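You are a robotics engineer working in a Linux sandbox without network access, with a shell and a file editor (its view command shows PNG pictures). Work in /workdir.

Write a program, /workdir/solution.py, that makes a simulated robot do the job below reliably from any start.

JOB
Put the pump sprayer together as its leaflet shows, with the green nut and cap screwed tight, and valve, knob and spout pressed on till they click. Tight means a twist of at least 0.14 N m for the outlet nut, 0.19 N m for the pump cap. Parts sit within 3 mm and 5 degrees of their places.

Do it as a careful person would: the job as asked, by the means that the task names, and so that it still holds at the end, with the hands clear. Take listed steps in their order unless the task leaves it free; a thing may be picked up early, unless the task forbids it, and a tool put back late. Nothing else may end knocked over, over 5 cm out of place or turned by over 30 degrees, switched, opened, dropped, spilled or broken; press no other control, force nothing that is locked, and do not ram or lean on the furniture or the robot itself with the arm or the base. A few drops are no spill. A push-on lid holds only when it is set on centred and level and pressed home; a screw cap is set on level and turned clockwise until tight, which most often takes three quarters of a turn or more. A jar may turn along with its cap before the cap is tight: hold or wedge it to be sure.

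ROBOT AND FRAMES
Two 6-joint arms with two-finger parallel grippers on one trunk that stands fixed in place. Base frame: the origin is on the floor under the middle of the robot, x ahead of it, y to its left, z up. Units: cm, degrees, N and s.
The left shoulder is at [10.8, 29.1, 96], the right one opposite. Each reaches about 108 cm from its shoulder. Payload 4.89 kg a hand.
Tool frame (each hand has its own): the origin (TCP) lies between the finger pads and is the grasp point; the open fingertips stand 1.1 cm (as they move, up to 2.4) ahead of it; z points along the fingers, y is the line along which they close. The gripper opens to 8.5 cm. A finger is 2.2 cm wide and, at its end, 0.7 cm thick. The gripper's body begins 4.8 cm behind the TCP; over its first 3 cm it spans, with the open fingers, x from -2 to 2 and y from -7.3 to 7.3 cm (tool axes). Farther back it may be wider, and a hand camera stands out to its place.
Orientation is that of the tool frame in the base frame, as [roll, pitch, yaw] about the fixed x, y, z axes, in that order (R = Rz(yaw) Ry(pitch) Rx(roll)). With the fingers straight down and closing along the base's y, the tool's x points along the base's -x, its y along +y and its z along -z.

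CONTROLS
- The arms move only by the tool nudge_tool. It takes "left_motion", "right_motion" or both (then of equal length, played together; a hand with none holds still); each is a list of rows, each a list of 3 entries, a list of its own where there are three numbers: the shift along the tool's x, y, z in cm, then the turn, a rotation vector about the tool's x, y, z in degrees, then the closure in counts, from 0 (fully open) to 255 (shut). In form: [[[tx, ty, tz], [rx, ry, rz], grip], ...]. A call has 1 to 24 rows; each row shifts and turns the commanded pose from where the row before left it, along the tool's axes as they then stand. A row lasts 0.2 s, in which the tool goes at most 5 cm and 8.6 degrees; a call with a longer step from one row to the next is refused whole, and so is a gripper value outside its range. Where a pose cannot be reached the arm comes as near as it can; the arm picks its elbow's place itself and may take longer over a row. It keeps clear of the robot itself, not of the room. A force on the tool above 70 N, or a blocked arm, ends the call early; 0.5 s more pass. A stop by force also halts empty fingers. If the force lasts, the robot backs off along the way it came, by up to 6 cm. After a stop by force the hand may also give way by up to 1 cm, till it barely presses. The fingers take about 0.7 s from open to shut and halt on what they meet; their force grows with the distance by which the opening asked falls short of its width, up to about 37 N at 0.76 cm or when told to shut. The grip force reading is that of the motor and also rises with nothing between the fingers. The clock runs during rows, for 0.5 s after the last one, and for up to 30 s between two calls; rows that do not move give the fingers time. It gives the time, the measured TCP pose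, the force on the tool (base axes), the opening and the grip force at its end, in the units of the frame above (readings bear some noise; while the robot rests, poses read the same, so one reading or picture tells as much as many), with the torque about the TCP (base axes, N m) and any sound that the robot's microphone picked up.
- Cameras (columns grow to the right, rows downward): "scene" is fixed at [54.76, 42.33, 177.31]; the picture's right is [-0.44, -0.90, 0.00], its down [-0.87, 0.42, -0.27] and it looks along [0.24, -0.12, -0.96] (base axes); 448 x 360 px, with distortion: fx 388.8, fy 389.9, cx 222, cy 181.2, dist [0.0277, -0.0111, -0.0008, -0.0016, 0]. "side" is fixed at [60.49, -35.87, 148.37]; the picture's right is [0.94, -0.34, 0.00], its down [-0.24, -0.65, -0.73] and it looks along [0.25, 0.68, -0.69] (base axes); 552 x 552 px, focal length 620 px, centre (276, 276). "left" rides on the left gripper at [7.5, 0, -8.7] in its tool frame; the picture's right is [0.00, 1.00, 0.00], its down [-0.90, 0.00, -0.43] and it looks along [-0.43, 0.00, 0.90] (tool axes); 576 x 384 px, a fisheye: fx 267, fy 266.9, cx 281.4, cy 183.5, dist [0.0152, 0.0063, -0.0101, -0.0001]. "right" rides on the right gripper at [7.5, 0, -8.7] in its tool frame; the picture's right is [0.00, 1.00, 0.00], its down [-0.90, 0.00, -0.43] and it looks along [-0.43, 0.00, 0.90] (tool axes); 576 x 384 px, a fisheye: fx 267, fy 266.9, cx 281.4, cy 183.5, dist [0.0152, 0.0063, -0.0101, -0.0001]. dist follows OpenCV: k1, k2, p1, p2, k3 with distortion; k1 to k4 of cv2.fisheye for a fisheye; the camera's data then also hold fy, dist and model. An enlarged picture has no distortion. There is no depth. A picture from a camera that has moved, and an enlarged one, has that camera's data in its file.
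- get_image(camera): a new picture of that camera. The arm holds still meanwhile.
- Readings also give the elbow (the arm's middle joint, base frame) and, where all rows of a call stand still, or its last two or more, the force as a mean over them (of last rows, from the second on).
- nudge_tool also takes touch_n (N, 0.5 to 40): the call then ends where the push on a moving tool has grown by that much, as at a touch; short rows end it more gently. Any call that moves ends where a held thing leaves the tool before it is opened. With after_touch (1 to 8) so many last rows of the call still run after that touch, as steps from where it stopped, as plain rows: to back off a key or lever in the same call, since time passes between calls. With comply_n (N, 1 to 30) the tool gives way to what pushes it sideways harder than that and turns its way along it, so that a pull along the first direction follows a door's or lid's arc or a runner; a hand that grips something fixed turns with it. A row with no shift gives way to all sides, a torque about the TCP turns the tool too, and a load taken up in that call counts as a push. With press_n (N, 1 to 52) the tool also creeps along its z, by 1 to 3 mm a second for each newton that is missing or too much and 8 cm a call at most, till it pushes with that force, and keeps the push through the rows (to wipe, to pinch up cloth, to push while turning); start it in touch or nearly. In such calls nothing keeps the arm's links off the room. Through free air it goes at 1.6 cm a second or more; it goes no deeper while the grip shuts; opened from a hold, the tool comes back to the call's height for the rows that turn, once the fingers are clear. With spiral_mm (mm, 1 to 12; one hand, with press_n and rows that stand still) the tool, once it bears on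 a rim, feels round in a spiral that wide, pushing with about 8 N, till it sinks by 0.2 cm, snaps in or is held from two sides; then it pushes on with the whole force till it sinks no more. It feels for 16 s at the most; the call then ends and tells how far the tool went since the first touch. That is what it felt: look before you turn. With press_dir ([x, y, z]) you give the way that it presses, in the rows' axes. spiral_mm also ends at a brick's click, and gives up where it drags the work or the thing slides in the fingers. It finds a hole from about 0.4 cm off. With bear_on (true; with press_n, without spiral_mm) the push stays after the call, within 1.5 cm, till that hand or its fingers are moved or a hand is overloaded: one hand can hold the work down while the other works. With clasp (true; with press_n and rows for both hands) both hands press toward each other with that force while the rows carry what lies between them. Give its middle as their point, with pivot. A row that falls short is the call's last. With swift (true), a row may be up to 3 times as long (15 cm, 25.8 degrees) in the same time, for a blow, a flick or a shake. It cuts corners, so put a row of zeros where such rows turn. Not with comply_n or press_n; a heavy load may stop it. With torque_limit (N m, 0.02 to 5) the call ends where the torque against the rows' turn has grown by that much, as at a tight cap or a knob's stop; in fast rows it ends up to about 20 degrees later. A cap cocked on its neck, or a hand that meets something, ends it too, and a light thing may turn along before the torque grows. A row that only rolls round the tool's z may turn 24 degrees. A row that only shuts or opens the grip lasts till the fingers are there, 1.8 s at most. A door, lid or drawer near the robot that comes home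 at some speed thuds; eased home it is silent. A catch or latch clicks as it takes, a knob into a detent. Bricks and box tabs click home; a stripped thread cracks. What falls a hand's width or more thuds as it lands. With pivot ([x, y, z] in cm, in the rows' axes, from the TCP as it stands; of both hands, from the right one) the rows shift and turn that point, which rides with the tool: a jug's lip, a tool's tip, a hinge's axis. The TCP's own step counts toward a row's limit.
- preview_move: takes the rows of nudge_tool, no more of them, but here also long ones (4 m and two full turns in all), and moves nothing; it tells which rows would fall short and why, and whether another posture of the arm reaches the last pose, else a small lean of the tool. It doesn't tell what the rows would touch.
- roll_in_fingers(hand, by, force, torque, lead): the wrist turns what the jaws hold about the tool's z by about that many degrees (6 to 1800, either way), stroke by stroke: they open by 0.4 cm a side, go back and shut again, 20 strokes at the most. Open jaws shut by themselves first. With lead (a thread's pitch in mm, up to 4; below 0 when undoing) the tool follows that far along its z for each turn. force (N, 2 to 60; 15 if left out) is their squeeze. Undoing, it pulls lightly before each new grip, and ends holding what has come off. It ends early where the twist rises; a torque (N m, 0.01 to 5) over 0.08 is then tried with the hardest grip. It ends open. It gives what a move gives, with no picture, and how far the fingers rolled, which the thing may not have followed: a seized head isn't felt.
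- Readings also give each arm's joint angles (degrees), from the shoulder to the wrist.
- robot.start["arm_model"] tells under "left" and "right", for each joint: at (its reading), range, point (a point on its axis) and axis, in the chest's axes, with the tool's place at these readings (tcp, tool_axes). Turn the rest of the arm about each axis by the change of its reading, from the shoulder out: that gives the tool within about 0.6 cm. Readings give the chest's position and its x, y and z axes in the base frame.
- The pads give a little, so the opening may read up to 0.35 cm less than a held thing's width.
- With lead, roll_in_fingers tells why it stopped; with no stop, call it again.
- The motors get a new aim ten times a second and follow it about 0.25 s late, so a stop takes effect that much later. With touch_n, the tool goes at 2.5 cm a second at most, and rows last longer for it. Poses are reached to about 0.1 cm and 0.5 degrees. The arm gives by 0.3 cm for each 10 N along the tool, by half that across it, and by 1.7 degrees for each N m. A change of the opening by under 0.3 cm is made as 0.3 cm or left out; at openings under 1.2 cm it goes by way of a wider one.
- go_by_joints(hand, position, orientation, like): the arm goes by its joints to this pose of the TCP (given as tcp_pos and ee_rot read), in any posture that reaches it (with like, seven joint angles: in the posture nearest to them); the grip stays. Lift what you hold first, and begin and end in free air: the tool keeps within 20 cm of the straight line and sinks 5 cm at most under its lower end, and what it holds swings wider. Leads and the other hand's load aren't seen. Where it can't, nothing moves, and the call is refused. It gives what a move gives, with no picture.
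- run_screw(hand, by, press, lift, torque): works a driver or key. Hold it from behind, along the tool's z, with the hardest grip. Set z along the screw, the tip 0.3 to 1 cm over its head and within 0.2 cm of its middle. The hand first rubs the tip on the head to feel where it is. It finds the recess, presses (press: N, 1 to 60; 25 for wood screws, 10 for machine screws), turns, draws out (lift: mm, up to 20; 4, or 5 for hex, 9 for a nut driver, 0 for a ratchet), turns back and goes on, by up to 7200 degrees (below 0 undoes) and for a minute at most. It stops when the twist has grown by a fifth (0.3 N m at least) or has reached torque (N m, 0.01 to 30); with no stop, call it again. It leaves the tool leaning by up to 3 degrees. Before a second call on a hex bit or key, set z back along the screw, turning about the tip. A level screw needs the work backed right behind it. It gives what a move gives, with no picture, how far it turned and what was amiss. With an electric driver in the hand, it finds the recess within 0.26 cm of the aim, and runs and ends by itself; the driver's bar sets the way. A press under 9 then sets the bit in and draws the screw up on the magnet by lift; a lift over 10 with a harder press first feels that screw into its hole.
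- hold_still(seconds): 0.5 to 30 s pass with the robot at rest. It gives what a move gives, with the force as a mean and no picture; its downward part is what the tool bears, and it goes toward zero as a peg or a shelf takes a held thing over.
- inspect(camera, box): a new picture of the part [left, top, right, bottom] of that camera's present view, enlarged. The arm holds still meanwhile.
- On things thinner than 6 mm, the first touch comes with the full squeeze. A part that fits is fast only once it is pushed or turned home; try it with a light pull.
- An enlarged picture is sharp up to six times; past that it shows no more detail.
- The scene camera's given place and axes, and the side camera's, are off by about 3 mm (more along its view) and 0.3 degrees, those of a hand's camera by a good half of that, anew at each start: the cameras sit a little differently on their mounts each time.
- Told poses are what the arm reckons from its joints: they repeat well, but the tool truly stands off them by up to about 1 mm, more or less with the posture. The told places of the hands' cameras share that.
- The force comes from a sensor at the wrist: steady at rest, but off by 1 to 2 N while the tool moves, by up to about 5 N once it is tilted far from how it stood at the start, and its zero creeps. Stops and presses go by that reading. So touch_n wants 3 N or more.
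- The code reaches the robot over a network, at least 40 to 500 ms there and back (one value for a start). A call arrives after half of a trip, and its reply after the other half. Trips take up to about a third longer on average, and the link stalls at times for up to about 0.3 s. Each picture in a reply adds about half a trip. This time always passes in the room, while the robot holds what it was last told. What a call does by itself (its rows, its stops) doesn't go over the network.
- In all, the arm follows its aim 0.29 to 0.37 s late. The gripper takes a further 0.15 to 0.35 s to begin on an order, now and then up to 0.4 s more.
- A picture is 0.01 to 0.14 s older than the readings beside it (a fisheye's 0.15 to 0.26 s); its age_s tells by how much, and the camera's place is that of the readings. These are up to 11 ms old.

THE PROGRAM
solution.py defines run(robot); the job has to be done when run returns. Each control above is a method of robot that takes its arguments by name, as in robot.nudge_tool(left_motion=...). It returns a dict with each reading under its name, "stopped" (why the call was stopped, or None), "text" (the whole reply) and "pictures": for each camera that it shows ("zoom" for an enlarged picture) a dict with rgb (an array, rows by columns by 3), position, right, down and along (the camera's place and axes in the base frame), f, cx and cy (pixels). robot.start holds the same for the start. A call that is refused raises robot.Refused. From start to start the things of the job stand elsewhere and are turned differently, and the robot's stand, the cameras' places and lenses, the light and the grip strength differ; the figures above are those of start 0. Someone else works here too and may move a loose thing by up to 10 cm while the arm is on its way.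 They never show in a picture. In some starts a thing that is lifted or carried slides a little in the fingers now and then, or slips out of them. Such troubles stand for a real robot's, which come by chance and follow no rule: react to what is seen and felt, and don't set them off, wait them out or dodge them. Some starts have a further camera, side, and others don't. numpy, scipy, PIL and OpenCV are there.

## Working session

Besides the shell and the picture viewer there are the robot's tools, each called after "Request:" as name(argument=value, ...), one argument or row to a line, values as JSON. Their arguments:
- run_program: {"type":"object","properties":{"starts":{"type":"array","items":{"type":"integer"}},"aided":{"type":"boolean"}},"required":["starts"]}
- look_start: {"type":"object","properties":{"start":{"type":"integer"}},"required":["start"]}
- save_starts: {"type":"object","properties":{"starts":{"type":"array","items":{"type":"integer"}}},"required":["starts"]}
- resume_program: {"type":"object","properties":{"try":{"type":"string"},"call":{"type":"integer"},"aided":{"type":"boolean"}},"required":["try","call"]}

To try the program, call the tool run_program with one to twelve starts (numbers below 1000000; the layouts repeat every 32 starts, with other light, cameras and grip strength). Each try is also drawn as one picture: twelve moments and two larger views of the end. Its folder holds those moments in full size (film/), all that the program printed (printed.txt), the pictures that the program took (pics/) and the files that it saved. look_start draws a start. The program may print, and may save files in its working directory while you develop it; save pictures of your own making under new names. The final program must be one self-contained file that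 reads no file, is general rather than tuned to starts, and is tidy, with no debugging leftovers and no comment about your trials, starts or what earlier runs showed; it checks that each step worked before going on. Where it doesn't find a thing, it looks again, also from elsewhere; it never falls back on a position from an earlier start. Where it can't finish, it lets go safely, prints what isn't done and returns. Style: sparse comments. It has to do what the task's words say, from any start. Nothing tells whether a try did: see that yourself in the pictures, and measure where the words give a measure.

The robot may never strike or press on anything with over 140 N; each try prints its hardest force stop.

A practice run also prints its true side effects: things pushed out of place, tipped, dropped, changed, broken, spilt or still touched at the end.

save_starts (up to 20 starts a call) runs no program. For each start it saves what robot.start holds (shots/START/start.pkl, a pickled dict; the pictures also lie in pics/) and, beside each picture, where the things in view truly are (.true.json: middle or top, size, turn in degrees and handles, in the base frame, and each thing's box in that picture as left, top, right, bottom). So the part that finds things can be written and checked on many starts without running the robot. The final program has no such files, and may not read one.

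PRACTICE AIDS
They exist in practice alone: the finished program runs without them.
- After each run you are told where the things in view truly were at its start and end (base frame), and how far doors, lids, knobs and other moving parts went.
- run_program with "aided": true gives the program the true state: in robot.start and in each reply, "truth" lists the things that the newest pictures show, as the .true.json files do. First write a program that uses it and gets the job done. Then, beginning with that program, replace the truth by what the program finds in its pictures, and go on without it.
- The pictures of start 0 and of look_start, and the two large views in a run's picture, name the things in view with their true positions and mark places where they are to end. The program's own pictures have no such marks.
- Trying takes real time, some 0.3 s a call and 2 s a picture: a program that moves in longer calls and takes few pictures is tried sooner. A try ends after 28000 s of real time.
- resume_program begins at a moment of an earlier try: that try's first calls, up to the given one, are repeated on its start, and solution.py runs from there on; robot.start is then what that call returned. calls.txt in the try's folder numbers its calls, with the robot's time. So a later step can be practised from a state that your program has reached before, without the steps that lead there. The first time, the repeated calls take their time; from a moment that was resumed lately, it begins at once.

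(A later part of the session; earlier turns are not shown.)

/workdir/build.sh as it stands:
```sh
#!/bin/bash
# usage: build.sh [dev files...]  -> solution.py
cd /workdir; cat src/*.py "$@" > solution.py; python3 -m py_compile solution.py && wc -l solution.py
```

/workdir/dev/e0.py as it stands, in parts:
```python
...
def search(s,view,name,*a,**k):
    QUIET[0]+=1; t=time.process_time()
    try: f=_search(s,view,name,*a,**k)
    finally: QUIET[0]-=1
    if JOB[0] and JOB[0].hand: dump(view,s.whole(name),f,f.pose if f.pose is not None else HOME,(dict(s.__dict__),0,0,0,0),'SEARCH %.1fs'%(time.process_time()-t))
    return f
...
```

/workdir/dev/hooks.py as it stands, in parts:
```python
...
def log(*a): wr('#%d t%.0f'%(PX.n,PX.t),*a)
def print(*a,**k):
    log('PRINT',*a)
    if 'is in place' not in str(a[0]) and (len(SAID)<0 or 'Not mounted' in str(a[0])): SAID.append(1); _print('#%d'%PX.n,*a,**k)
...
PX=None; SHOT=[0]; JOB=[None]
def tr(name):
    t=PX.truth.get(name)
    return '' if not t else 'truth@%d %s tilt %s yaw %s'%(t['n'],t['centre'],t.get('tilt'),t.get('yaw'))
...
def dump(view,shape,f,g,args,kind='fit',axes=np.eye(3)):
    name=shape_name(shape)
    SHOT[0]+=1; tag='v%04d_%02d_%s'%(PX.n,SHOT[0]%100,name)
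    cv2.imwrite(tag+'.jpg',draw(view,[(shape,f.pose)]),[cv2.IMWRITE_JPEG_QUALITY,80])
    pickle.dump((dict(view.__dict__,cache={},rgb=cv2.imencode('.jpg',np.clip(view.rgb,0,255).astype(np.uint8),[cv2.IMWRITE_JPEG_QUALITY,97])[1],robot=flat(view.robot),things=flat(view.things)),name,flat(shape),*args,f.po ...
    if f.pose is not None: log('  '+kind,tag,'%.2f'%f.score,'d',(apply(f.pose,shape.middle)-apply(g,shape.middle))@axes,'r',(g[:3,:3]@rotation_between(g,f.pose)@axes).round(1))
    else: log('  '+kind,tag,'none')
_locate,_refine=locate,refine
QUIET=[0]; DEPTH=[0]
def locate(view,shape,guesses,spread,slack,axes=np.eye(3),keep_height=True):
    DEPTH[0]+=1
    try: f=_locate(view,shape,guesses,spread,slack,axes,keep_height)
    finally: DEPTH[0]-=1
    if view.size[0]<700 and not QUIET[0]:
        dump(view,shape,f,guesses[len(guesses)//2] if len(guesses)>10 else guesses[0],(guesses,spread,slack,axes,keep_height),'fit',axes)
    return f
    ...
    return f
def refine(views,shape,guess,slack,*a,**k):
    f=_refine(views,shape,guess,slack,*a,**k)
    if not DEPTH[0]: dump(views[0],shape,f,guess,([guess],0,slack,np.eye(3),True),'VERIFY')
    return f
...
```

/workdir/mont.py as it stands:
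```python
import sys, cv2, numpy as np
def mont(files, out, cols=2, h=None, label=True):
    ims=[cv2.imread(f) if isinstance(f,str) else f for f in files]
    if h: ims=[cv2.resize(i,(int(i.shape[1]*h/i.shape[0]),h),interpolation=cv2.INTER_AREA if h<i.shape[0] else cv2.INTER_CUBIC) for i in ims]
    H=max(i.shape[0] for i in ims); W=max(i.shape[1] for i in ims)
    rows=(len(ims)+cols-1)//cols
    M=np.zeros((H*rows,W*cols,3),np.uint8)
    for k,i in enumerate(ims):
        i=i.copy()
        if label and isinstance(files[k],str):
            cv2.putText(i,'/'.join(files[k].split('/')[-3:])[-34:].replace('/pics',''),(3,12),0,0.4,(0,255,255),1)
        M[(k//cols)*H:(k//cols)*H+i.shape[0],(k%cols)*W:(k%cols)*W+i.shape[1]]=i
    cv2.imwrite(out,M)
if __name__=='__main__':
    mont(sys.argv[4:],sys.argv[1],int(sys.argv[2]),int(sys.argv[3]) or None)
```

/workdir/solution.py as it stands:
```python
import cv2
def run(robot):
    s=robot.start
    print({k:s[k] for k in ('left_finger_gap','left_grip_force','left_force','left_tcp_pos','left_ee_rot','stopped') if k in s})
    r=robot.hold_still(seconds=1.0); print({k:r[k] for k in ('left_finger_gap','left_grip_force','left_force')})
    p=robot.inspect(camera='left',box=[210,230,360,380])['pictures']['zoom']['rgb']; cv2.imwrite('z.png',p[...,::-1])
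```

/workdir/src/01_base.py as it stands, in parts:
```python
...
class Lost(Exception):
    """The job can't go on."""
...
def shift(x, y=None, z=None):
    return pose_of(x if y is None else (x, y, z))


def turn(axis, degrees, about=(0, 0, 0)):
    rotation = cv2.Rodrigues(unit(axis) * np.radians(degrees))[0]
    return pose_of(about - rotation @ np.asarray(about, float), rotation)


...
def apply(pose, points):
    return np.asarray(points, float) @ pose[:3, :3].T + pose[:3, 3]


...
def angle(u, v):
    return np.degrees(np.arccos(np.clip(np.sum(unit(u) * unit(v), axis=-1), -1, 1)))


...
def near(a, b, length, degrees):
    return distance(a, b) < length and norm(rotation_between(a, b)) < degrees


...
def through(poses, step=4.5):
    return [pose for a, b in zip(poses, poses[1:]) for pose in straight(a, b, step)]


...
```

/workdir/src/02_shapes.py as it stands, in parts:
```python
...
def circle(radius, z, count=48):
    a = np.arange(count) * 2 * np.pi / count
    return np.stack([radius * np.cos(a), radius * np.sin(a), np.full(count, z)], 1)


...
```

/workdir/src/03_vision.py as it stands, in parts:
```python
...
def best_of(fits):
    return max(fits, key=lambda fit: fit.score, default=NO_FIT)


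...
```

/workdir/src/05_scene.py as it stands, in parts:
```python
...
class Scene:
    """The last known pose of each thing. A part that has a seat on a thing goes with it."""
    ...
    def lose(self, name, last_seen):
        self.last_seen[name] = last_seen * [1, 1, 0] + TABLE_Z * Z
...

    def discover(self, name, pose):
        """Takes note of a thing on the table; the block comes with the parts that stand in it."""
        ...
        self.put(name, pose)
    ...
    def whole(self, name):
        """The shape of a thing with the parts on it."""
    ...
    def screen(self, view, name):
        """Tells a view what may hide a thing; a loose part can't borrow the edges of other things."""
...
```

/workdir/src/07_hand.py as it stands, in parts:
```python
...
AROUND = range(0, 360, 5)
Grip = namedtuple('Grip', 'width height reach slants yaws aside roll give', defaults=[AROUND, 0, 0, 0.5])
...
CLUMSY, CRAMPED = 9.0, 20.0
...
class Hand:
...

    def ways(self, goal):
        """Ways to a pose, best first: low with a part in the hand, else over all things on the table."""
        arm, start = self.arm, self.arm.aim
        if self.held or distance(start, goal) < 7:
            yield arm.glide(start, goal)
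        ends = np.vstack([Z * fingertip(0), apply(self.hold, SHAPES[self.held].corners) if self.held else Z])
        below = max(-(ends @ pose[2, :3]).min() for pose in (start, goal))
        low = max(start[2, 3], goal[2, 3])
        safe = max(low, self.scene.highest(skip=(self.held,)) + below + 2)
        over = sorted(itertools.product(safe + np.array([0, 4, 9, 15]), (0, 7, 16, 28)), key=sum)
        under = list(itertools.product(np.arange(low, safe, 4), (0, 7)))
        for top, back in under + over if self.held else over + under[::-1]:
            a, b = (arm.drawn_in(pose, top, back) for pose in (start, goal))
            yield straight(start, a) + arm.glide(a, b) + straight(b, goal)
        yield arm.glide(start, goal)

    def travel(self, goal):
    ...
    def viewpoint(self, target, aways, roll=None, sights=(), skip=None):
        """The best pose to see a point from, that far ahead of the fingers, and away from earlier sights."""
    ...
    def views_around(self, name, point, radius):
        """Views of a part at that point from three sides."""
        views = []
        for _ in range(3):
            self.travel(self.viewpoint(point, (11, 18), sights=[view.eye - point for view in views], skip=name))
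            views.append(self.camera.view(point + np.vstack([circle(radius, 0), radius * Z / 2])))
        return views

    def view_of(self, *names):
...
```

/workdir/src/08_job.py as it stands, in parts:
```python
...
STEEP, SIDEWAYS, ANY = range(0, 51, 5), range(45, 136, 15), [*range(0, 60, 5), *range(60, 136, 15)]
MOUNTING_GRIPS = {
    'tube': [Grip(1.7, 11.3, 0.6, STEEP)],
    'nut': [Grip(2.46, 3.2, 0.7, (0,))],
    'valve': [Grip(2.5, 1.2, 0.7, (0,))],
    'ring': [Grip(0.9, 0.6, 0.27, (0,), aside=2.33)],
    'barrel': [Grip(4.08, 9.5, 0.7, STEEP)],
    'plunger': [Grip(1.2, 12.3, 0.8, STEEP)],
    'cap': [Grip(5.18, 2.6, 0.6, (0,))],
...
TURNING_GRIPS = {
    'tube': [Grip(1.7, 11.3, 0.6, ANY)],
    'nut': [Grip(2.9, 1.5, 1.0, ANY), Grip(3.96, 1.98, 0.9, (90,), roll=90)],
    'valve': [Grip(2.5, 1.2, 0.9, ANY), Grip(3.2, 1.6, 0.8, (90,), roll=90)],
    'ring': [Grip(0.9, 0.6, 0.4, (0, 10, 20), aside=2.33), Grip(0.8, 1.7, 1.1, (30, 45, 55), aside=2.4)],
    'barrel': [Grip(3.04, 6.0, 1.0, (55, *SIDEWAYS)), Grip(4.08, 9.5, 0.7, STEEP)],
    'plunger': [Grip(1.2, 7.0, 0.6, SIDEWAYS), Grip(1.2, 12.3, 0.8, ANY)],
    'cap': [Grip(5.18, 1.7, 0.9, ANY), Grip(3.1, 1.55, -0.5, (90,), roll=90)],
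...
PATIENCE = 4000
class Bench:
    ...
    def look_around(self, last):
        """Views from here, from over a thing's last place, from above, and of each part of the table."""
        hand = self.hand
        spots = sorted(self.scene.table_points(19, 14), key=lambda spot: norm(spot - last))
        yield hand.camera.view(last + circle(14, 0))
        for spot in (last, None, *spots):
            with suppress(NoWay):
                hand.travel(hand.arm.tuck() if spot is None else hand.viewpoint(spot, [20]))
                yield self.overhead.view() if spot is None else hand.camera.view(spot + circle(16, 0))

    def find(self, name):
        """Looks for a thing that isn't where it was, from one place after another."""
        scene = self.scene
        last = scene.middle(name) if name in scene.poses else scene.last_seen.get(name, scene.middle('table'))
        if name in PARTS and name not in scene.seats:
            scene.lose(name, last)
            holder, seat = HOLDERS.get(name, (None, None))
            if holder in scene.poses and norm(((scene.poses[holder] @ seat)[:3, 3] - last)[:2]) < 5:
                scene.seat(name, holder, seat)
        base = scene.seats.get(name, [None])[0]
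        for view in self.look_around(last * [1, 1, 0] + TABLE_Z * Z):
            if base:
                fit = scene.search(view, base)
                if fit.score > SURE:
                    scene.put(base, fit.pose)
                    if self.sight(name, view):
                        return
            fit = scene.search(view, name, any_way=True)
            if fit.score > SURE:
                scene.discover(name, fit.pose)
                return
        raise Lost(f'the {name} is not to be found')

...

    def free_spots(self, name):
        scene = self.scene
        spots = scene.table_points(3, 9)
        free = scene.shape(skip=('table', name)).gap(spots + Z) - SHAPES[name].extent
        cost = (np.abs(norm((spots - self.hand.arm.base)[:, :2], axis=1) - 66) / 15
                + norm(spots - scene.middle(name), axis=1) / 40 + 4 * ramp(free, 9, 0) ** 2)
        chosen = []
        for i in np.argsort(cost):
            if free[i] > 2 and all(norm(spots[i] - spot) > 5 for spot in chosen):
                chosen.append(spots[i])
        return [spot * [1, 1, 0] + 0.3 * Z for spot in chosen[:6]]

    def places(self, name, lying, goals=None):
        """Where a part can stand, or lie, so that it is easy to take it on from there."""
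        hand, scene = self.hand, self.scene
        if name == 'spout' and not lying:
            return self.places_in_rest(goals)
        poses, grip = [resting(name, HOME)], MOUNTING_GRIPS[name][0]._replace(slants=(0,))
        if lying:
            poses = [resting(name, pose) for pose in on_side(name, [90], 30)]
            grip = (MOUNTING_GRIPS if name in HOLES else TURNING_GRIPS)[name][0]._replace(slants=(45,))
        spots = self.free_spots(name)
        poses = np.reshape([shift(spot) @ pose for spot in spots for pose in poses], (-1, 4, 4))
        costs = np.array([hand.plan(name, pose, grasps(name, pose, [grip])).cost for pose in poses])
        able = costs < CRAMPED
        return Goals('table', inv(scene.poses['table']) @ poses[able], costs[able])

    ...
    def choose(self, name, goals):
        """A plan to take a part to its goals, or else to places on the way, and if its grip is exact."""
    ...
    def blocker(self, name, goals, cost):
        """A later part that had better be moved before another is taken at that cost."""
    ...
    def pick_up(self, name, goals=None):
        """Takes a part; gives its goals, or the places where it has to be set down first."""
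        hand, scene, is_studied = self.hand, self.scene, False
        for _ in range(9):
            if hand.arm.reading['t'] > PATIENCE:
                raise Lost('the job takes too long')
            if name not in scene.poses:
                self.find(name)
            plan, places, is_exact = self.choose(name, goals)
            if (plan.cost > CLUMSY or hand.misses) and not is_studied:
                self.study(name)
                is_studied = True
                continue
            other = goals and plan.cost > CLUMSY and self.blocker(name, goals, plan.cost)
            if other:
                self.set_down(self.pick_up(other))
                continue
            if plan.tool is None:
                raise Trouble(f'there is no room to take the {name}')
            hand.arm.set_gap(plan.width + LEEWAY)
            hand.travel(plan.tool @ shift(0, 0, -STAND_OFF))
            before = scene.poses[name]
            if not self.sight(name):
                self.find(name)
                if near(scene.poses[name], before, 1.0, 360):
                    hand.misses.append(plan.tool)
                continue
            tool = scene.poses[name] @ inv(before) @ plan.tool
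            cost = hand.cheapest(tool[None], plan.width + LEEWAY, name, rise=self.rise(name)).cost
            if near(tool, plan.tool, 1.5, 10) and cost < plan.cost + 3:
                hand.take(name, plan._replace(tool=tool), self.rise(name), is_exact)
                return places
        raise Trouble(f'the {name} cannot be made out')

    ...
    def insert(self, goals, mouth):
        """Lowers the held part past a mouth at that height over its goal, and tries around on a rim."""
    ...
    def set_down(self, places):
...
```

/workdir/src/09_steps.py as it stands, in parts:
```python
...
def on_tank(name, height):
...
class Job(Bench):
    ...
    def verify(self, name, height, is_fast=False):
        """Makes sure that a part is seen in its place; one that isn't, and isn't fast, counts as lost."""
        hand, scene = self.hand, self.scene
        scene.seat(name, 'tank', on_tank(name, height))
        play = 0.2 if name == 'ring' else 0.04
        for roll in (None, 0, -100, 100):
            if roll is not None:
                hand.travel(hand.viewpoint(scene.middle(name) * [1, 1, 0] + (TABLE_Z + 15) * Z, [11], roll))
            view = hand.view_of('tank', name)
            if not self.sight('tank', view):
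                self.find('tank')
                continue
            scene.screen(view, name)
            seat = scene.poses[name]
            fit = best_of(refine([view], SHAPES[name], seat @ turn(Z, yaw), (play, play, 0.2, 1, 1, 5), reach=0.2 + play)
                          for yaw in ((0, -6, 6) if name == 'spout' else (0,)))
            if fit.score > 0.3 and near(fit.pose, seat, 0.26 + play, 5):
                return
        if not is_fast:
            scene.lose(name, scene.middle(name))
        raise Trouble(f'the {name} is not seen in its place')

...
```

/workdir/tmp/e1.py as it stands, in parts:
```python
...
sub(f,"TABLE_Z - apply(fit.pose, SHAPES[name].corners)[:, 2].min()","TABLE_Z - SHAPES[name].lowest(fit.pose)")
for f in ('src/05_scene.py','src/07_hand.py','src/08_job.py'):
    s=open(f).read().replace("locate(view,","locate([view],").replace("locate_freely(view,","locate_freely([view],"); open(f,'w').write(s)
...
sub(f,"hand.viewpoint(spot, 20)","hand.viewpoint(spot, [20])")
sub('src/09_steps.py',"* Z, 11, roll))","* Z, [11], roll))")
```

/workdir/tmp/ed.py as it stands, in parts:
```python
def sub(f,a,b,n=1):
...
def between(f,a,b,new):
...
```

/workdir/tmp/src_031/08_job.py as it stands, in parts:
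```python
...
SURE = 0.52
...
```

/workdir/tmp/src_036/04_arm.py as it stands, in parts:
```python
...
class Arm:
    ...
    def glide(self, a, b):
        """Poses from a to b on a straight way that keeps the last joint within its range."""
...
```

```bash
cd /workdir && cat > tmp/e2.py <<'EOF'
import sys; sys.path.insert(0,'tmp')
from ed import *
f='src/08_job.py'
sub(f,"    'tube': [Grip(1.7, 11.3, 0.6, STEEP)],","    'tube': [Grip(1.7, 11.3, 0.6, STEEP), Grip(1.7, 10.7, 0.1, (35, 40, 45, 50))],")
sub(f,"    'plunger': [Grip(1.2, 12.3, 0.8, STEEP)],","    'plunger': [Grip(1.2, 12.3, 0.8, STEEP), Grip(1.2, 11.3, -0.2, (35, 40, 45, 50))],")
sub(f,"    'tube': [Grip(1.7, 11.3, 0.6, ANY)],","    'tube': [Grip(1.7, 11.3, 0.6, ANY), Grip(1.7, 10.7, 0.1, (35, 45, 60, 75))],")
sub(f,"[Grip(2.9, 1.5, 1.0, ANY), Grip(3.96","[Grip(2.9, 1.5, 1.0, ANY, give=0.8), Grip(3.96")
sub(f,"[Grip(2.5, 1.2, 0.9, ANY), Grip(3.2","[Grip(2.5, 1.2, 0.9, ANY, give=0.8), Grip(3.2")
sub(f,"[Grip(1.2, 7.0, 0.6, SIDEWAYS), Grip(1.2, 12.3, 0.8, ANY)]","[Grip(1.2, 7.0, 0.6, SIDEWAYS, give=0.9), Grip(1.2, 12.3, 0.8, ANY)]")
sub(f,"grip = (MOUNTING_GRIPS if name in HOLES else TURNING_GRIPS)[name][0]._replace(slants=(45,))","grip = (MOUNTING_GRIPS[name][1] if name in HOLES else TURNING_GRIPS[name][0])._replace(slants=(45,))")
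between(f,"        base = scene.seats.get(name, [None])[0]\n        for view in self.look_around","    def free_spots(",'''        base, leads, best = scene.seats.get(name, [None])[0], [], NO_FIT
        for view in self.look_around(last * [1, 1, 0] + TABLE_Z * Z):
            if base:
                fit = scene.search(view, base)
                if fit.score > SURE:
                    scene.put(base, fit.pose)
                    if self.sight(name, view):
                        return
            fit = scene.search(view, name, any_way=True)
            best = best_of([best, fit])
            if name in PARTS and fit.score > 0.3:
                lead, fit = apply(fit.pose, SHAPES[name].middle), NO_FIT
                if all(norm(lead - old) > 2 for old in leads):
                    leads.append(lead)
                    fit = scene.examine(self.hand.views_around(name, lead, SHAPES[name].extent + 3), name, lead)
            if fit.score > SURE:
                return scene.discover(name, fit.pose)
        if best.score < SURE:
            raise Lost(f'the {name} is not to be found')
        scene.discover(name, best.pose)

    def sight(self, name, view=None, least=SURE):
        """Measures a thing's pose from where the hand is; tells whether it was there."""
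        scene = self.scene
        view = view or self.hand.view_of(name)
        is_seated = name in scene.seats and self.sight(scene.seats[name][0], view)
        scene.screen(view, name)
        pose, best = scene.poses[name], NO_FIT
        stands, middle = abs(pose[2, 2]) > 0.99, scene.middle(name)
        is_round = stands and name not in ('tank', 'block', 'spout')
        loose = (0.05, 0.5, 0.5) if name in PARTS else (0.01, 0.01, 0.01)
        for yaws, spread, doubt in (((0, -5, 5), 0.15 if is_seated else 1.2, 0), (AROUND, 3.5, 0.05)):
            guesses = [turn(Z, yaw, pose[:3, 3] if stands else middle) @ pose
                       for yaw in ((0,) if is_round else yaws)]
            fit = locate([view], scene.whole(name), guesses, spread,
                         (spread, spread, *loose, 0.01 if is_round else 7))
            if fit.score - doubt > best.score:
                best = fit
            if best.score > CLEAR and near(best.pose, pose, 1.0, 6):
                break
        if best.score > least:
            scene.put(name, best.pose)
        return best.score > least

    def study(self, name):
        """Takes a close look at a part and at the loose parts right beside it."""
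        scene, missing = self.scene, []
        if name not in scene.poses:
            self.find(name)
        middle = scene.middle(name)
        group = [part for part in scene.loose() if norm(scene.middle(part) - middle) < 7]
        sizes = [norm(scene.middle(part) - middle) + SHAPES[part].extent for part in group]
        views = self.hand.views_around(name, middle, max(sizes) + 2) if group else []
        for part in sorted(group, key=lambda part: -scene.middle(part)[2]) if views else ():
            fit = scene.examine(views, part, scene.middle(part))
            if fit.score > SURE:
                scene.put(part, fit.pose)
            else:
                missing.append(part)
        for part in missing:
            self.find(part)

''')
between(f,"        hand, scene, is_studied = self.hand, self.scene, False","            if plan.tool is None:",'''        hand, scene, is_studied = self.hand, self.scene, False
        is_doubtful = name not in scene.poses or bool(hand.misses)
        for _ in range(9):
            if hand.arm.reading['t'] > PATIENCE:
                raise Lost('the job takes too long')
            if is_doubtful and not is_studied:
                self.study(name)
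            is_studied = is_doubtful
            plan, places, is_exact = self.choose(name, goals)
            if plan.cost > CLUMSY and not is_studied:
                is_doubtful = True
                continue
            other = goals and plan.cost > CLUMSY and self.blocker(name, goals, plan.cost)
            if other:
                self.set_down(self.pick_up(other))
                is_doubtful = False
                continue
''')
between(f,"            before = scene.poses[name]\n            if not self.sight(name):","            tool = scene.poses[name] @ inv(before)",'''            before = scene.poses[name]
            if name in scene.seats and not self.sight(name):
                self.find(name)
                continue
            if name not in scene.seats and not is_studied and not self.sight(name, least=CLEAR):
                is_doubtful = True
                continue
''')
f='src/07_hand.py'
sub(f,'''            self.travel(self.viewpoint(point, (11, 18), sights=[view.eye - point for view in views], skip=name))
            views.append(self.camera.view(point + np.vstack([circle(radius, 0), radius * Z / 2])))
''','''            with suppress(NoWay):
                self.travel(self.viewpoint(point, (11, 18), None, [view.eye - point for view in views], name))
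            views.append(self.camera.view(point + np.vstack([circle(radius, 0), radius * Z / 2])))
''')
sub('src/08_job.py',"for part in sorted(group, key=lambda part: -scene.middle(part)[2]) if views else ():","for part in sorted(group, key=lambda part: -scene.middle(part)[2]):")
sub(f,'''            yield arm.glide(start, goal)
        ends =''','''            yield from self.low_ways(goal) if self.held else ()
            yield arm.glide(start, goal)
        ends =''')
sub(f,'''    def ways(self, goal):''','''    def low_ways(self, goal):
        """Ways that stay near the height of their start, and rise only close to the goal."""
        start = self.arm.aim
        poses = self.arm.glide(start, goal)
        left = norm((np.array(poses) - goal)[:, :2, 3], axis=1)
        for rise, within, over in sorted(itertools.product((0, 3, 7), (9, 13, 18), (0, 2.5)), key=sum):
            if start[2, 3] + rise < goal[2, 3] - 3 and within < left[0]:
                heights = np.interp(left, (within - 4, within), (goal[2, 3] + over, start[2, 3] + rise))
                raised = [shift(0, 0, z - pose[2, 3]) @ pose for pose, z in zip(poses, heights)]
                yield through([start, shift(0, 0, rise) @ start, *raised, goal])

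    def ways(self, goal):''')
f='src/09_steps.py'
between(f,"        scene.seat(name, 'tank', on_tank(name, height))\n        play","        if not is_fast:",'''        play, least = 0.2 if name == 'ring' else 0.04, 0.3 if name in BLOB_CUES else 0.6
        for roll in (None, 0, -100, 100):
            scene.seats.pop(name, None)
            scene.put(name, scene.poses['tank'] @ on_tank(name, height))
            if roll is not None:
                hand.travel(hand.viewpoint(scene.middle(name) * [1, 1, 0] + (TABLE_Z + 15) * Z, [11], roll))
            view = hand.view_of('tank', name)
            is_seen = self.sight('tank', view)
            scene.seat(name, 'tank', on_tank(name, height))
            if not is_seen:
                self.find('tank')
                continue
            scene.screen(view, name)
            seat, slack = scene.poses[name], (play, play, 0.2, 1, 1, 5)
            fit = best_of(refine([view], SHAPES[name], seat @ turn(Z, yaw), slack, reach=0.2 + play)
                          for yaw in ((0, -6, 6) if name == 'spout' else (0,)))
            if fit.score > least and near(fit.pose, seat, 0.26 + play, 5):
                return
''')
f='dev/hooks.py'
between(f,"def locate(view,shape","def refine(views",'''def locate(views,shape,guesses,spread,slack,axes=np.eye(3),keep_height=True):
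    DEPTH[0]+=1
    try: f=_locate(views,shape,guesses,spread,slack,axes,keep_height)
    finally: DEPTH[0]-=1
    if views[0].size[0]<700 and not QUIET[0]:
        dump(views[0],shape,f,guesses[len(guesses)//2] if len(guesses)>10 else guesses[0],(guesses,spread,slack,axes,keep_height),'fit',axes)
    return f
''')
sub(f,"    if f.pose is not None: log(","    if kind is None: return\n    if f.pose is not None: log(")
open('dev/e0.py','a').write('''_examine=Scene.examine
def examine(s,views,name,point):
    QUIET[0]+=1; DEPTH[0]+=1; t=time.process_time()
    try: f=_examine(s,views,name,point)
    finally: QUIET[0]-=1; DEPTH[0]-=1
    t=time.process_time()-t
    for i,v in enumerate(views): dump(v,SHAPES[name],f,shift(point-SHAPES[name].middle),(dict(s.__dict__),point,0,0,0),'EXAMINE %.0fs'%t if i==0 else None)
    if f.score: log('   at',apply(f.pose,SHAPES[name].middle),'tilt %.0f'%angle(f.pose[:3,2],Z),tr(name))
    return f
Scene.examine=examine
''')
EOF
python3 tmp/e2.py; grep -h "VERIFY" runs/03[456]_start*/log.txt | awk '{n=$4; sub(/v[0-9]+_[0-9]+_/,"",n); print n,$5}' | python3 -c "
import sys,collections,numpy as np
d=collections.defaultdict(list)
for l in sys.stdin:
    a,b=l.split()
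    if b!='none': d[a].append(float(b))
for k,v in d.items(): print(k,sorted(v))
"; cat dev/state.py; for s in 35 36 38 39 40 42; do echo $s; grep -E "saved|DROP" runs/036_start$s/log.txt | cut -c1-60 | tr '\n' ';'; echo; done
```

```text
barrel [0.26, 0.29, 0.31, 0.33, 0.82, 0.84, 0.85, 0.86, 0.89, 0.91, 0.94, 0.95]
plunger [0.09, 0.1, 0.18, 0.19, 0.23, 0.24, 0.43, 0.79, 0.8, 0.86, 0.93, 0.95, 0.95]
cap [0.71, 0.72, 0.73, 0.73, 0.74, 0.75, 0.77, 0.8]
knob [0.0, 0.0, 0.0, 0.0, 0.0, 0.0, 0.0, 0.01, 0.83, 0.97, 1.0, 1.0, 1.0]
spout [0.35, 0.35, 0.4, 0.6, 0.67, 0.75, 0.75, 0.77, 0.93, 0.94, 0.95, 0.96]
tube [0.0, 0.7, 0.8, 0.83, 0.83, 0.88, 0.89, 0.91, 0.94, 0.96, 0.97]
nut [0.52, 0.54, 0.58, 0.63, 0.63, 0.64, 0.65, 0.71, 0.72, 0.72]
valve [0.78, 0.85, 0.89, 0.9, 0.9, 0.92, 0.92, 0.93, 0.93, 0.93]
ring [0.69, 0.73, 0.73, 0.74, 0.76, 0.76, 0.79, 0.83]
# usage: state.py runs/xxx tag  -> tmp/state.py with the blob
import sys,base64,pickle
b=open(f'{sys.argv[1]}/state_{sys.argv[2]}.pkl','rb').read()
open('/workdir/tmp/state.py','w').write('\nBLOB=%r\n'%base64.b64encode(b)); print('resume at call',pickle.loads(b)['n'])
35
#36 t43 saved cal;#61 t81 saved tube;#180 t256 saved nut;#222 t316 saved valve;#231 t330 PRINT DROP ring [60. 30. 96.];
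36
#25 t44 saved cal;#50 t82 saved tube;#152 t254 saved nut;#161 t273 PRINT DROP valve [ 67. -59.  76.];#222 t368 saved valve;#231 t383 PRINT DROP ring [ 46. -42.  88.];#279 t442 saved ring;#338 t531 saved barrel;#366 t576 saved plunger;#498 t799 saved cap;#507 t818 PRINT DROP knob [ 68. -39.  92.];
38
#25 t63 saved cal;#34 t84 PRINT DROP tube [70. 38. 85.];#284 t508 saved tube;#395 t710 saved nut;#404 t731 PRINT DROP valve [79. -1. 76.];#447 t803 saved valve;#467 t834 saved ring;#489 t872 saved barrel;#498 t889 PRINT DROP plunger [80. 48. 84.];#525 t933 saved plunger;#534 t951 PRINT DROP cap [67. 17. 93.];#816 t1429 saved cap;#838 t1468 saved knob;#906 t1593 saved spout;
39
#25 t38 saved cal;#34 t56 PRINT DROP tube [71. 41. 83.];#58 t111 PRINT DROP nut [63. 29. 80.];
40
#25 t39 saved cal;#46 t72 saved tube;#148 t234 saved nut;#186 t290 saved valve;#195 t303 PRINT DROP ring [80.  9. 78.];#223 t336 saved ring;#232 t351 PRINT DROP barrel [81. 45. 88.];#242 t361 saved barrel;#251 t378 PRINT DROP plunger [80. 49. 88.];
42
#25 t51 saved cal;#46 t92 saved tube;#63 t140 PRINT DROP barrel [95. 17. 74.];#198 t397 saved nut;#207 t418 PRINT DROP valve [76. 37. 76.];#286 t563 saved valve;#295 t582 PRINT DROP ring [87. 22. 89.];#323 t626 saved ring;#393 t800 saved barrel;#414 t842 saved plunger;#545 t1084 saved cap;#554 t1107 PRINT DROP knob [85. 35. 92.];
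```

```bash
cd /workdir && grep -A8 "DROP ring" runs/036_start35/log.txt | cut -c1-150; grep -B3 -A3 "VERIFY.*spout 0.[34]" runs/03[456]*/log.txt | cut -c1-170 | head -40; cat > dev/after.py <<'EOF'

_begin=begin
def begin(robot):
    j=_begin(robot); a=j.hand.arm; PX.n=CALL
    a.aim=a.pose; a.closure=round(255*max(0,1-a.gap/FULL_GAP)); j.scene.lose(LOST,a.pose[:3,3])
    return j
EOF
cat > after.sh <<'EOF'
#!/bin/bash
# after.sh run tag lost call
python3 dev/state.py runs/$1 $2; echo "LOST='$3'; CALL=$4" >> tmp/state.py; ./build.sh dev/hooks.py tmp/state.py dev/e0.py dev/after.py $5
EOF
chmod +x after.sh; cat > dev/one.py <<'EOF'

_m=Job.mount
def mount(s,name):
    _m(s,name)
    if name==LOST: raise SystemExit
Job.mount=mount
EOF
sed -n 228,238p runs/036_start35/calls.txt | cut -c1-120
```

```text
#231 t330 PRINT DROP ring [60. 30. 96.]
   #232 t332 nudge_tool:  thud 
#234 t334 TROUBLE the ring left the fingers < mount bring insert hover travel travel check
#234 t334 PRINT ring: the ring left the fingers; trying again
#234 t334 free_hand None
#237 t338 PRINT FIND ring
#239 t339   SEARCH 0.0s v0239_36_ring none
#242 t342   SEARCH 1.6s v0242_37_ring 0.32 d [0. 0. 0.] r [0. 0. 0.]
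#252 t347   SEARCH 2.6s v0252_38_ring 0.28 d [0. 0. 0.] r [0. 0. 0.]
runs/034_start0/log.txt-#495 t824   fit v0495_54_tank 0.69 d [ 0.05  0.03 -0.  ] r [-0.   0.   0.4]
runs/034_start0/log.txt-#495 t824   VERIFY v0495_55_spout 0.95 d [ 0.01 -0.   -0.16] r [-0.1 -0.   0.4]
runs/034_start0/log.txt-#495 t824   VERIFY v0495_56_spout 0.94 d [-0.06 -0.08 -0.15] r [ 0.9 -0.9  6.4]
runs/034_start0/log.txt:#495 t824   VERIFY v0495_57_spout 0.35 d [ 0.   -0.   -0.14] r [0.1 0.1 0.5]
runs/034_start0/log.txt-#495 t824 done spout cpu 33 truth@495 [81.9, 43.0, 87.4] tilt 0 yaw -41.0 truth@495 [88.7, 37.2, 78.5] tilt 0 yaw -41.0
runs/034_start0/log.txt-#495 t824 saved spout
runs/034_start0/log.txt-#495 t824 PRINT The spout is in place.
--
runs/035_start5/log.txt-#521 t967   fit v0521_89_tank 0.69 d [-0.02 -0.01 -0.  ] r [ 0.   0.  -0.2]
runs/035_start5/log.txt-#521 t967   VERIFY v0521_90_spout 0.96 d [ 0.   -0.01 -0.15] r [-0.1  0.1 -0.2]
runs/035_start5/log.txt-#521 t967   VERIFY v0521_91_spout 0.77 d [-0.07  0.02 -0.14] r [-0.3 -0.8  6.6]
runs/035_start5/log.txt:#521 t967   VERIFY v0521_92_spout 0.40 d [-0.   -0.   -0.12] r [ 0.1 -0.1  0.1]
runs/035_start5/log.txt-#521 t967 done spout cpu 12 truth@521 [79.3, 33.9, 87.4] tilt 0 yaw -118.0 truth@521 [75.1, 26.0, 78.5] tilt 0 yaw -118.0
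runs/035_start5/log.txt-#521 t967 saved spout
runs/035_start5/log.txt-#521 t967 PRINT The spout is in place.
--
runs/036_start34/log.txt-#659 t1122   fit v0659_36_tank 0.67 d [-0.02 -0.02 -0.  ] r [0.  0.  0.1]
runs/036_start34/log.txt-#659 t1122   VERIFY v0659_37_spout 0.93 d [ 0.   -0.01 -0.17] r [-0.1  0.1 -0.3]
runs/036_start34/log.txt-#659 t1122   VERIFY v0659_38_spout 0.60 d [-0.04  0.01 -0.15] r [-0.2 -0.5  7.8]
runs/036_start34/log.txt:#659 t1122   VERIFY v0659_39_spout 0.35 d [-0.   -0.01 -0.12] r [ 0.1 -0.1 -0. ]
runs/036_start34/log.txt-#659 t1122 done spout cpu 36 truth@659 [78.0, 45.6, 87.4] tilt 0 yaw -124.0 truth@659 [73.1, 38.1, 78.5] tilt 0 yaw -123.0
runs/036_start34/log.txt-#659 t1122 saved spout
runs/036_start34/log.txt-#659 t1122 PRINT The spout is in place.
228 325.8 s nudge_tool
229 327.2 s nudge_tool
230 328.3 s nudge_tool
231 330.2 s nudge_tool
232 331.5 s nudge_tool
233 332.9 s nudge_tool
234 334.0 s hold_still
235 334.8 s nudge_tool
236 336.1 s nudge_tool
237 337.5 s nudge_tool
238 338.6 s hold_still
```

```bash
cd /workdir && ./after.sh 036_start35 valve ring 234 dev/one.py
```

```text
resume at call 222
2257 solution.py
```

Request:
resume_program(
  try="036_start35",
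  call=234,
  aided=true,
)

```text
start 35: the program ran to its end; ended at 501 s after 96 calls; force stops 0; side effects: none; picture: runs/039_start35/film.png
truly, at the start (base frame, cm): sprayer tank middle [80.7, 30.5, 78.5], turned -35.0 degrees; suction tube middle [79.8, 46.2, 79.1], turned -83.0 degrees; sealing ring middle [64.8, 29.3, 72.4], turned -8.0 degrees; pump barrel middle [62.6, 37.8, 76.9], turned 131.0 degrees; pump plunger middle [86.3, 47.0, 80.0], turned -83.0 degrees; outlet nut middle [83.4, 9.5, 73.4], turned -68.0 degrees; safety valve middle [85.2, 0.4, 73.2], turned -161.0 degrees; pump cap middle [66.1, 4.9, 73.5], turned -134.0 degrees; pump knob middle [65.5, -3.3, 73.5], turned 126.0 degrees; spray spout middle [74.7, 5.7, 72.9], turned -67.0 degrees; spout rest middle [72.2, 19.3, 73.2], turned -90.0 degrees; parts block middle [86.0, 47.0, 75.7], turned -83.0 degrees
truly, at the end (base frame, cm): sprayer tank middle [81.1, 31.4, 78.5], turned -29.0 degrees; suction tube middle [74.5, 35.1, 79.1], turned -144.0 degrees; sealing ring middle [78.4, 32.8, 82.8], turned -180.0 degrees; pump barrel middle [84.8, 17.7, 76.9], turned 131.0 degrees; pump plunger middle [86.3, 47.0, 80.0], turned -83.0 degrees; outlet nut middle [74.5, 35.1, 84.7], turned -159.0 degrees; safety valve middle [76.2, 28.8, 84.4], turned -120.0 degrees; pump cap middle [66.1, 4.9, 73.5], turned -134.0 degrees; pump knob middle [65.5, -3.3, 73.5], turned 126.0 degrees; spray spout middle [74.7, 5.7, 72.9], turned -67.0 degrees; parts block middle [86.0, 47.0, 75.7], turned -83.0 degrees; spout rest middle [72.2, 19.3, 73.2], turned -90.0 degrees; sprayer leaflet middle [109.9, 14.5, 85.3], turned -85.0 degrees
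real cpu 27
```

```bash
cd /workdir && cut -c1-170 runs/039_start35/log.txt | head -50; ls runs/039_start35/*ring.jpg
```

```text
#234 t0 PRINT The tube is in place.
#234 t0 PRINT The nut is in place.
#234 t0 PRINT The valve is in place.
#234 t0 PRINT STUDY ring
#234 t0 PRINT FIND ring
#236 t335   VERIFY v0236_01_ring 0.46 d [-0.28  0.13 -0.05] r [-1.6  0.2  1.5]
#236 t335   VERIFY v0236_02_ring 0.49 d [-0.02 -0.16 -0.01] r [0.  0.5 0.9]
#236 t335   VERIFY v0236_03_ring 0.42 d [0.21 0.02 0.05] r [-0.1  1.6  0.3]
#236 t335   VERIFY v0236_04_ring 0.40 d [-0.03  0.05 -0.  ] r [ 0.7  0.3 -0.5]
#236 t335   VERIFY v0236_05_ring none
#236 t335   VERIFY v0236_06_ring 0.62 d [0.2  0.07 0.05] r [ 1.6  5.6 -1.3]
#236 t335   VERIFY v0236_07_ring 0.51 d [ 0.24 -0.03  0.05] r [ 0.  -4.5  2. ]
#236 t335   VERIFY v0236_08_ring 0.40 d [0.05 0.08 0.02] r [ 0.5  0.3 -1.3]
#236 t335   VERIFY v0236_09_ring 0.28 d [ 0.14 -0.03  0.03] r [-0.2  1.1 -0.4]
#236 t335   VERIFY v0236_10_ring 0.35 d [ 0.08 -0.11  0.01] r [0.2 0.1 0.2]
#236 t335   VERIFY v0236_11_ring 0.46 d [-0.18  0.22 -0.03] r [-0.1  1.5  0.7]
#236 t335   VERIFY v0236_12_ring 0.37 d [ 0.07 -0.05  0.  ] r [-2.3 -1.6 -1. ]
#236 t335   VERIFY v0236_13_ring 0.31 d [ 0.1  -0.15  0.01] r [1.1 0.3 0.4]
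#236 t335   VERIFY v0236_14_ring 0.26 d [0.1  0.08 0.03] r [-0.5 -0.3  0.2]
#236 t335   VERIFY v0236_15_ring 0.31 d [-0.01  0.02  0.01] r [ 0.5 -0.2 -2.5]
#236 t335   VERIFY v0236_16_ring 0.28 d [-0.06  0.   -0.01] r [ 0.3  0.7 -1. ]
#236 t335   VERIFY v0236_17_ring 0.35 d [0.04 0.01 0.01] r [-1.3 -0.5  0. ]
#236 t335   VERIFY v0236_18_ring none
#236 t335   VERIFY v0236_19_ring 0.47 d [ 0.03 -0.1   0.  ] r [ 0.4  2.2 -0.4]
#236 t335   VERIFY v0236_20_ring 0.41 d [-0.03  0.13  0.  ] r [-0.2  0.1  0.2]
#236 t335   VERIFY v0236_21_ring 0.35 d [-0.06 -0.13 -0.02] r [ 0.2 -1.6  0.2]
#236 t335   VERIFY v0236_22_ring 0.44 d [0.04 0.14 0.02] r [-0.5  1.3  0.1]
#236 t335   VERIFY v0236_23_ring 0.43 d [ 0.09 -0.09  0.02] r [0.8 0.  0.1]
#236 t335   VERIFY v0236_24_ring 0.43 d [-0.11 -0.09 -0.03] r [1.9 1.2 0.1]
#236 t335   VERIFY v0236_25_ring 0.39 d [-0.01  0.04 -0.  ] r [ 1.4  0.2 -0.2]
#236 t335   SEARCH 1.6s v0236_26_ring none
#239 t339   VERIFY v0239_27_ring 0.62 d [-0.13  0.02 -0.05] r [-3.9  1.9  5.4]
#239 t339   VERIFY v0239_28_ring 0.39 d [0.04 0.19 0.03] r [-0.2  0.8  0.3]
#239 t339   VERIFY v0239_29_ring 0.37 d [0.26 0.1  0.08] r [0.9 0.2 0.2]
#239 t339   VERIFY v0239_30_ring 0.43 d [ 0.08 -0.23  0.  ] r [-3.4  2.8  0.3]
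#239 t339   VERIFY v0239_31_ring 0.46 d [0.1  0.22 0.06] r [-0.6 -0.1  1.1]
#239 t339   VERIFY v0239_32_ring 0.49 d [0.12 0.17 0.06] r [-0.5 -1.2 -0.4]
#239 t339   VERIFY v0239_33_ring 0.42 d [0.05 0.27 0.05] r [-0.6 -2.3 -0.3]
#239 t339   VERIFY v0239_34_ring 0.44 d [0.15 0.17 0.07] r [-0.2 -1.6  1.4]
#239 t339   VERIFY v0239_35_ring 0.66 d [0.27 0.08 0.08] r [-0.6  0.   0.7]
#239 t339   VERIFY v0239_36_ring 0.56 d [0.24 0.05 0.05] r [ 1.   0.  -0.3]
#239 t339   VERIFY v0239_37_ring 0.60 d [0.14 0.24 0.04] r [ 1.6  0.4 -0.3]
#239 t339   VERIFY v0239_38_ring 0.49 d [0.22 0.09 0.06] r [0.2 0.1 0.2]
#239 t339   VERIFY v0239_39_ring 0.35 d [0.11 0.29 0.06] r [-0.7 -0.5  1. ]
#239 t339   VERIFY v0239_40_ring 0.40 d [0.17 0.12 0.06] r [ 1.6  0.9 -0.1]
#239 t339   VERIFY v0239_41_ring 0.50 d [0.33 0.05 0.07] r [-0.6 -0.6  0.2]
#239 t339   VERIFY v0239_42_ring 0.35 d [0.23 0.15 0.08] r [-0.1  1.3 -1.1]
#239 t339   VERIFY v0239_43_ring 0.55 d [0.13 0.14 0.  ] r [ 1.6 -4.   0.2]
#239 t339   VERIFY v0239_44_ring 0.41 d [0.05 0.32 0.06] r [ 0.7 -1.   0. ]
#239 t339   VERIFY v0239_45_ring 0.42 d [-0.22  0.17 -0.04] r [-1.2  5.6 -1.4]
runs/039_start35/v0236_01_ring.jpg
runs/039_start35/v0236_02_ring.jpg
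runs/039_start35/v0236_03_ring.jpg
runs/039_start35/v0236_04_ring.jpg
runs/039_start35/v0236_05_ring.jpg
runs/039_start35/v0236_06_ring.jpg
runs/039_start35/v0236_07_ring.jpg
runs/039_start35/v0236_08_ring.jpg
runs/039_start35/v0236_09_ring.jpg
runs/039_start35/v0236_10_ring.jpg
runs/039_start35/v0236_11_ring.jpg
runs/039_start35/v0236_12_ring.jpg
runs/039_start35/v0236_13_ring.jpg
runs/039_start35/v0236_14_ring.jpg
runs/039_start35/v0236_15_ring.jpg
runs/039_start35/v0236_16_ring.jpg
runs/039_start35/v0236_17_ring.jpg
runs/039_start35/v0236_18_ring.jpg
runs/039_start35/v0236_19_ring.jpg
runs/039_start35/v0236_20_ring.jpg
runs/039_start35/v0236_21_ring.jpg
runs/039_start35/v0236_22_ring.jpg
runs/039_start35/v0236_23_ring.jpg
runs/039_start35/v0236_24_ring.jpg
runs/039_start35/v0236_25_ring.jpg
runs/039_start35/v0236_26_ring.jpg
runs/039_start35/v0239_27_ring.jpg
runs/039_start35/v0239_28_ring.jpg
runs/039_start35/v0239_29_ring.jpg
runs/039_start35/v0239_30_ring.jpg
runs/039_start35/v0239_31_ring.jpg
runs/039_start35/v0239_32_ring.jpg
runs/039_start35/v0239_33_ring.jpg
runs/039_start35/v0239_34_ring.jpg
runs/039_start35/v0239_35_ring.jpg
runs/039_start35/v0239_36_ring.jpg
runs/039_start35/v0239_37_ring.jpg
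runs/039_start35/v0239_38_ring.jpg
runs/039_start35/v0239_39_ring.jpg
runs/039_start35/v0239_40_ring.jpg
runs/039_start35/v0239_41_ring.jpg
runs/039_start35/v0239_42_ring.jpg
runs/039_start35/v0239_43_ring.jpg
runs/039_start35/v0239_44_ring.jpg
runs/039_start35/v0239_45_ring.jpg
runs/039_start35/v0239_46_ring.jpg
runs/039_start35/v0239_47_ring.jpg
runs/039_start35/v0239_48_ring.jpg
runs/039_start35/v0239_49_ring.jpg
runs/039_start35/v0239_50_ring.jpg
runs/039_start35/v0239_51_ring.jpg
runs/039_start35/v0239_52_ring.jpg
runs/039_start35/v0239_53_ring.jpg
runs/039_start35/v0239_54_ring.jpg
runs/039_start35/v0239_55_ring.jpg
runs/039_start35/v0239_56_ring.jpg
runs/039_start35/v0239_57_ring.jpg
runs/039_start35/v0239_58_ring.jpg
runs/039_start35/v0239_59_ring.jpg
runs/039_start35/v0239_60_ring.jpg
runs/039_start35/v0239_61_ring.jpg
runs/039_start35/v0239_62_ring.jpg
runs/039_start35/v0239_63_ring.jpg
runs/039_start35/v0239_64_ring.jpg
runs/039_start35/v0239_65_ring.jpg
runs/039_start35/v0248_66_ring.jpg
runs/039_start35/v0248_67_ring.jpg
runs/039_start35/v0248_68_ring.jpg
runs/039_start35/v0257_69_ring.jpg
runs/039_start35/v0257_70_ring.jpg
runs/039_start35/v0257_71_ring.jpg
runs/039_start35/v0277_74_ring.jpg
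runs/039_start35/v0277_75_ring.jpg
runs/039_start35/v0286_76_ring.jpg
runs/039_start35/v0286_77_ring.jpg
runs/039_start35/v0286_78_ring.jpg
runs/039_start35/v0295_79_ring.jpg
runs/039_start35/v0303_80_ring.jpg
runs/039_start35/v0303_81_ring.jpg
runs/039_start35/v0313_82_ring.jpg
runs/039_start35/v0313_83_ring.jpg
runs/039_start35/v0313_84_ring.jpg
runs/039_start35/v0321_85_ring.jpg
runs/039_start35/v0330_88_ring.jpg
```

```bash
cd /workdir && sed -i 's/if not DEPTH\[0\]: dump(views\[0\]/if not DEPTH[0] and not QUIET[0]: dump(views[0]/' dev/hooks.py; grep -v VERIFY runs/039_start35/log.txt | cut -c1-170 | sed -n 5,45p; cd runs/039_start35; python3 ../../mont.py ../../tmp/m.png 4 300 v0239_65_ring.jpg v0248_6[678]_ring.jpg v0277_7[45]_ring.jpg v0286_7[67]_ring.jpg
```

```text
#234 t0 PRINT FIND ring
#236 t335   SEARCH 1.6s v0236_26_ring none
#239 t339   SEARCH 2.2s v0239_65_ring 0.35 d [0. 0. 0.] r [0. 0. 0.]
#248 t354   EXAMINE 5s v0248_66_ring 0.57 d [-1.76 -0.42  2.37] r [ 105.1    8.8 -133. ]
#248 t354    at [75.08 47.81 74.77] tilt 76 truth@248 [75.0, 47.8, 74.7] tilt 103 yaw -75.0
#248 t354 found [75.08 47.81 74.77] [-0.95 -0.19  0.23] truth@248 [75.0, 47.8, 74.7] tilt 103 yaw -75.0 cpu 10.5
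#257 t372   EXAMINE 2s v0257_69_ring 0.60 d [-0.   -0.02 -0.01] r [ 105.4    8.9 -132.7]
#257 t372    at [75.08 47.8  74.76] tilt 77 truth@257 [75.0, 47.8, 74.7] tilt 103 yaw -75.0
#257 t372 plan ring inf cpu 1.1
#257 t372 plan ring inf cpu 1.0
#257 t372 plan ring 8.02 up  tilt 58 roll -165 cpu 0.4
#257 t372 plan barrel 2.25 up  tilt 0 roll 79 cpu 0.7
#257 t372 plan ring inf cpu 1.0
#257 t372 PRINT MAKE ROOM ring barrel cpu 3
#257 t372 plan barrel 2.25 up  tilt 0 roll 79 cpu 0.7
#261 t383   fit v0261_72_barrel 0.69 d [0.02 0.03 0.01] r [ 0.1 -0.  -0. ]
#261 t383 take barrel [62.81 37.83 76.96] tilt 0 truth@261 [62.8, 37.8, 76.9] tilt 0 yaw 141.0
#265 t389 took barrel 4.03 4.08 37.0 [ 0.5  0.5 -0.5]
#268 t394   fit v0268_73_barrel 0.73 d [ 0.05 -0.01 -0.11] r [-0.  -0.7 -0. ]
#269 t396 lower from [ 12.85 -10.13   2.23] truth@269 [84.8, 17.7, 79.1] tilt 1 yaw 131.0
   #270 t398 nudge_tool: row 7 (left hand): touch  
#270 t398 lowered to [ 12.89 -10.13   0.11] [0.9 0.7 0.4]
#272 t401 plan ring 8.04 up  tilt 58 roll -165 cpu 0.4
#277 t412   fit v0277_74_ring 0.57 d [-0.01 -0.03 -0.  ] r [ 0.  -0.   0.1]
#277 t412   fit v0277_75_ring 0.56 d [-0.   -0.04 -0.  ] r [   0.1   -0.  -179.7]
#277 t412 PRINT STUDY ring
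#286 t431   EXAMINE 3s v0286_76_ring 0.57 d [ 0.    0.01 -0.02] r [ 106.    11.  -133.8]
#286 t431    at [75.08 47.81 74.74] tilt 77 truth@286 [75.0, 47.8, 74.7] tilt 103 yaw -75.0
#286 t431 plan ring 7.42 up  tilt 58 roll -165 cpu 0.4
#288 t440 take ring [75.08 47.81 74.74] tilt 77 truth@288 [75.0, 47.8, 74.7] tilt 103 yaw -75.0
#292 t446 took ring 0.82 0.9 37.1 [-1.3 -1.5 -4.1]
#295 t452   fit v0295_79_ring 0.87 d [-0.01 -0.01 -0.03] r [1.9 0.7 0.3]
#296 t453 lower from [-10.36  -6.19   2.35] truth@296 [66.4, 32.4, 74.8] tilt 180 yaw -176.0
   #297 t455 nudge_tool: row 7 (left hand): touch  
#297 t455 lowered to [-10.38  -6.2    0.2 ] [ 1.   0.  -0.1]
#299 t458 plan ring 2.72 mount  tilt 0 roll -29 cpu 0.1
#303 t462   fit v0303_80_ring 0.62 d [-0.07 -0.06 -0.01] r [ 0. -0.  0.]
#303 t462   fit v0303_81_ring 0.62 d [-0.07 -0.06 -0.01] r [ 0. -0.  0.]
#303 t462 PRINT STUDY ring
#313 t478   EXAMINE 0s v0313_82_ring 0.81 d [-0.   -0.06 -0.16] r [-0.   0.1  0.3]
#313 t478    at [66.43 32.48 72.44] tilt 0 truth@313 [66.4, 32.4, 72.4] tilt 180 yaw -178.0
```

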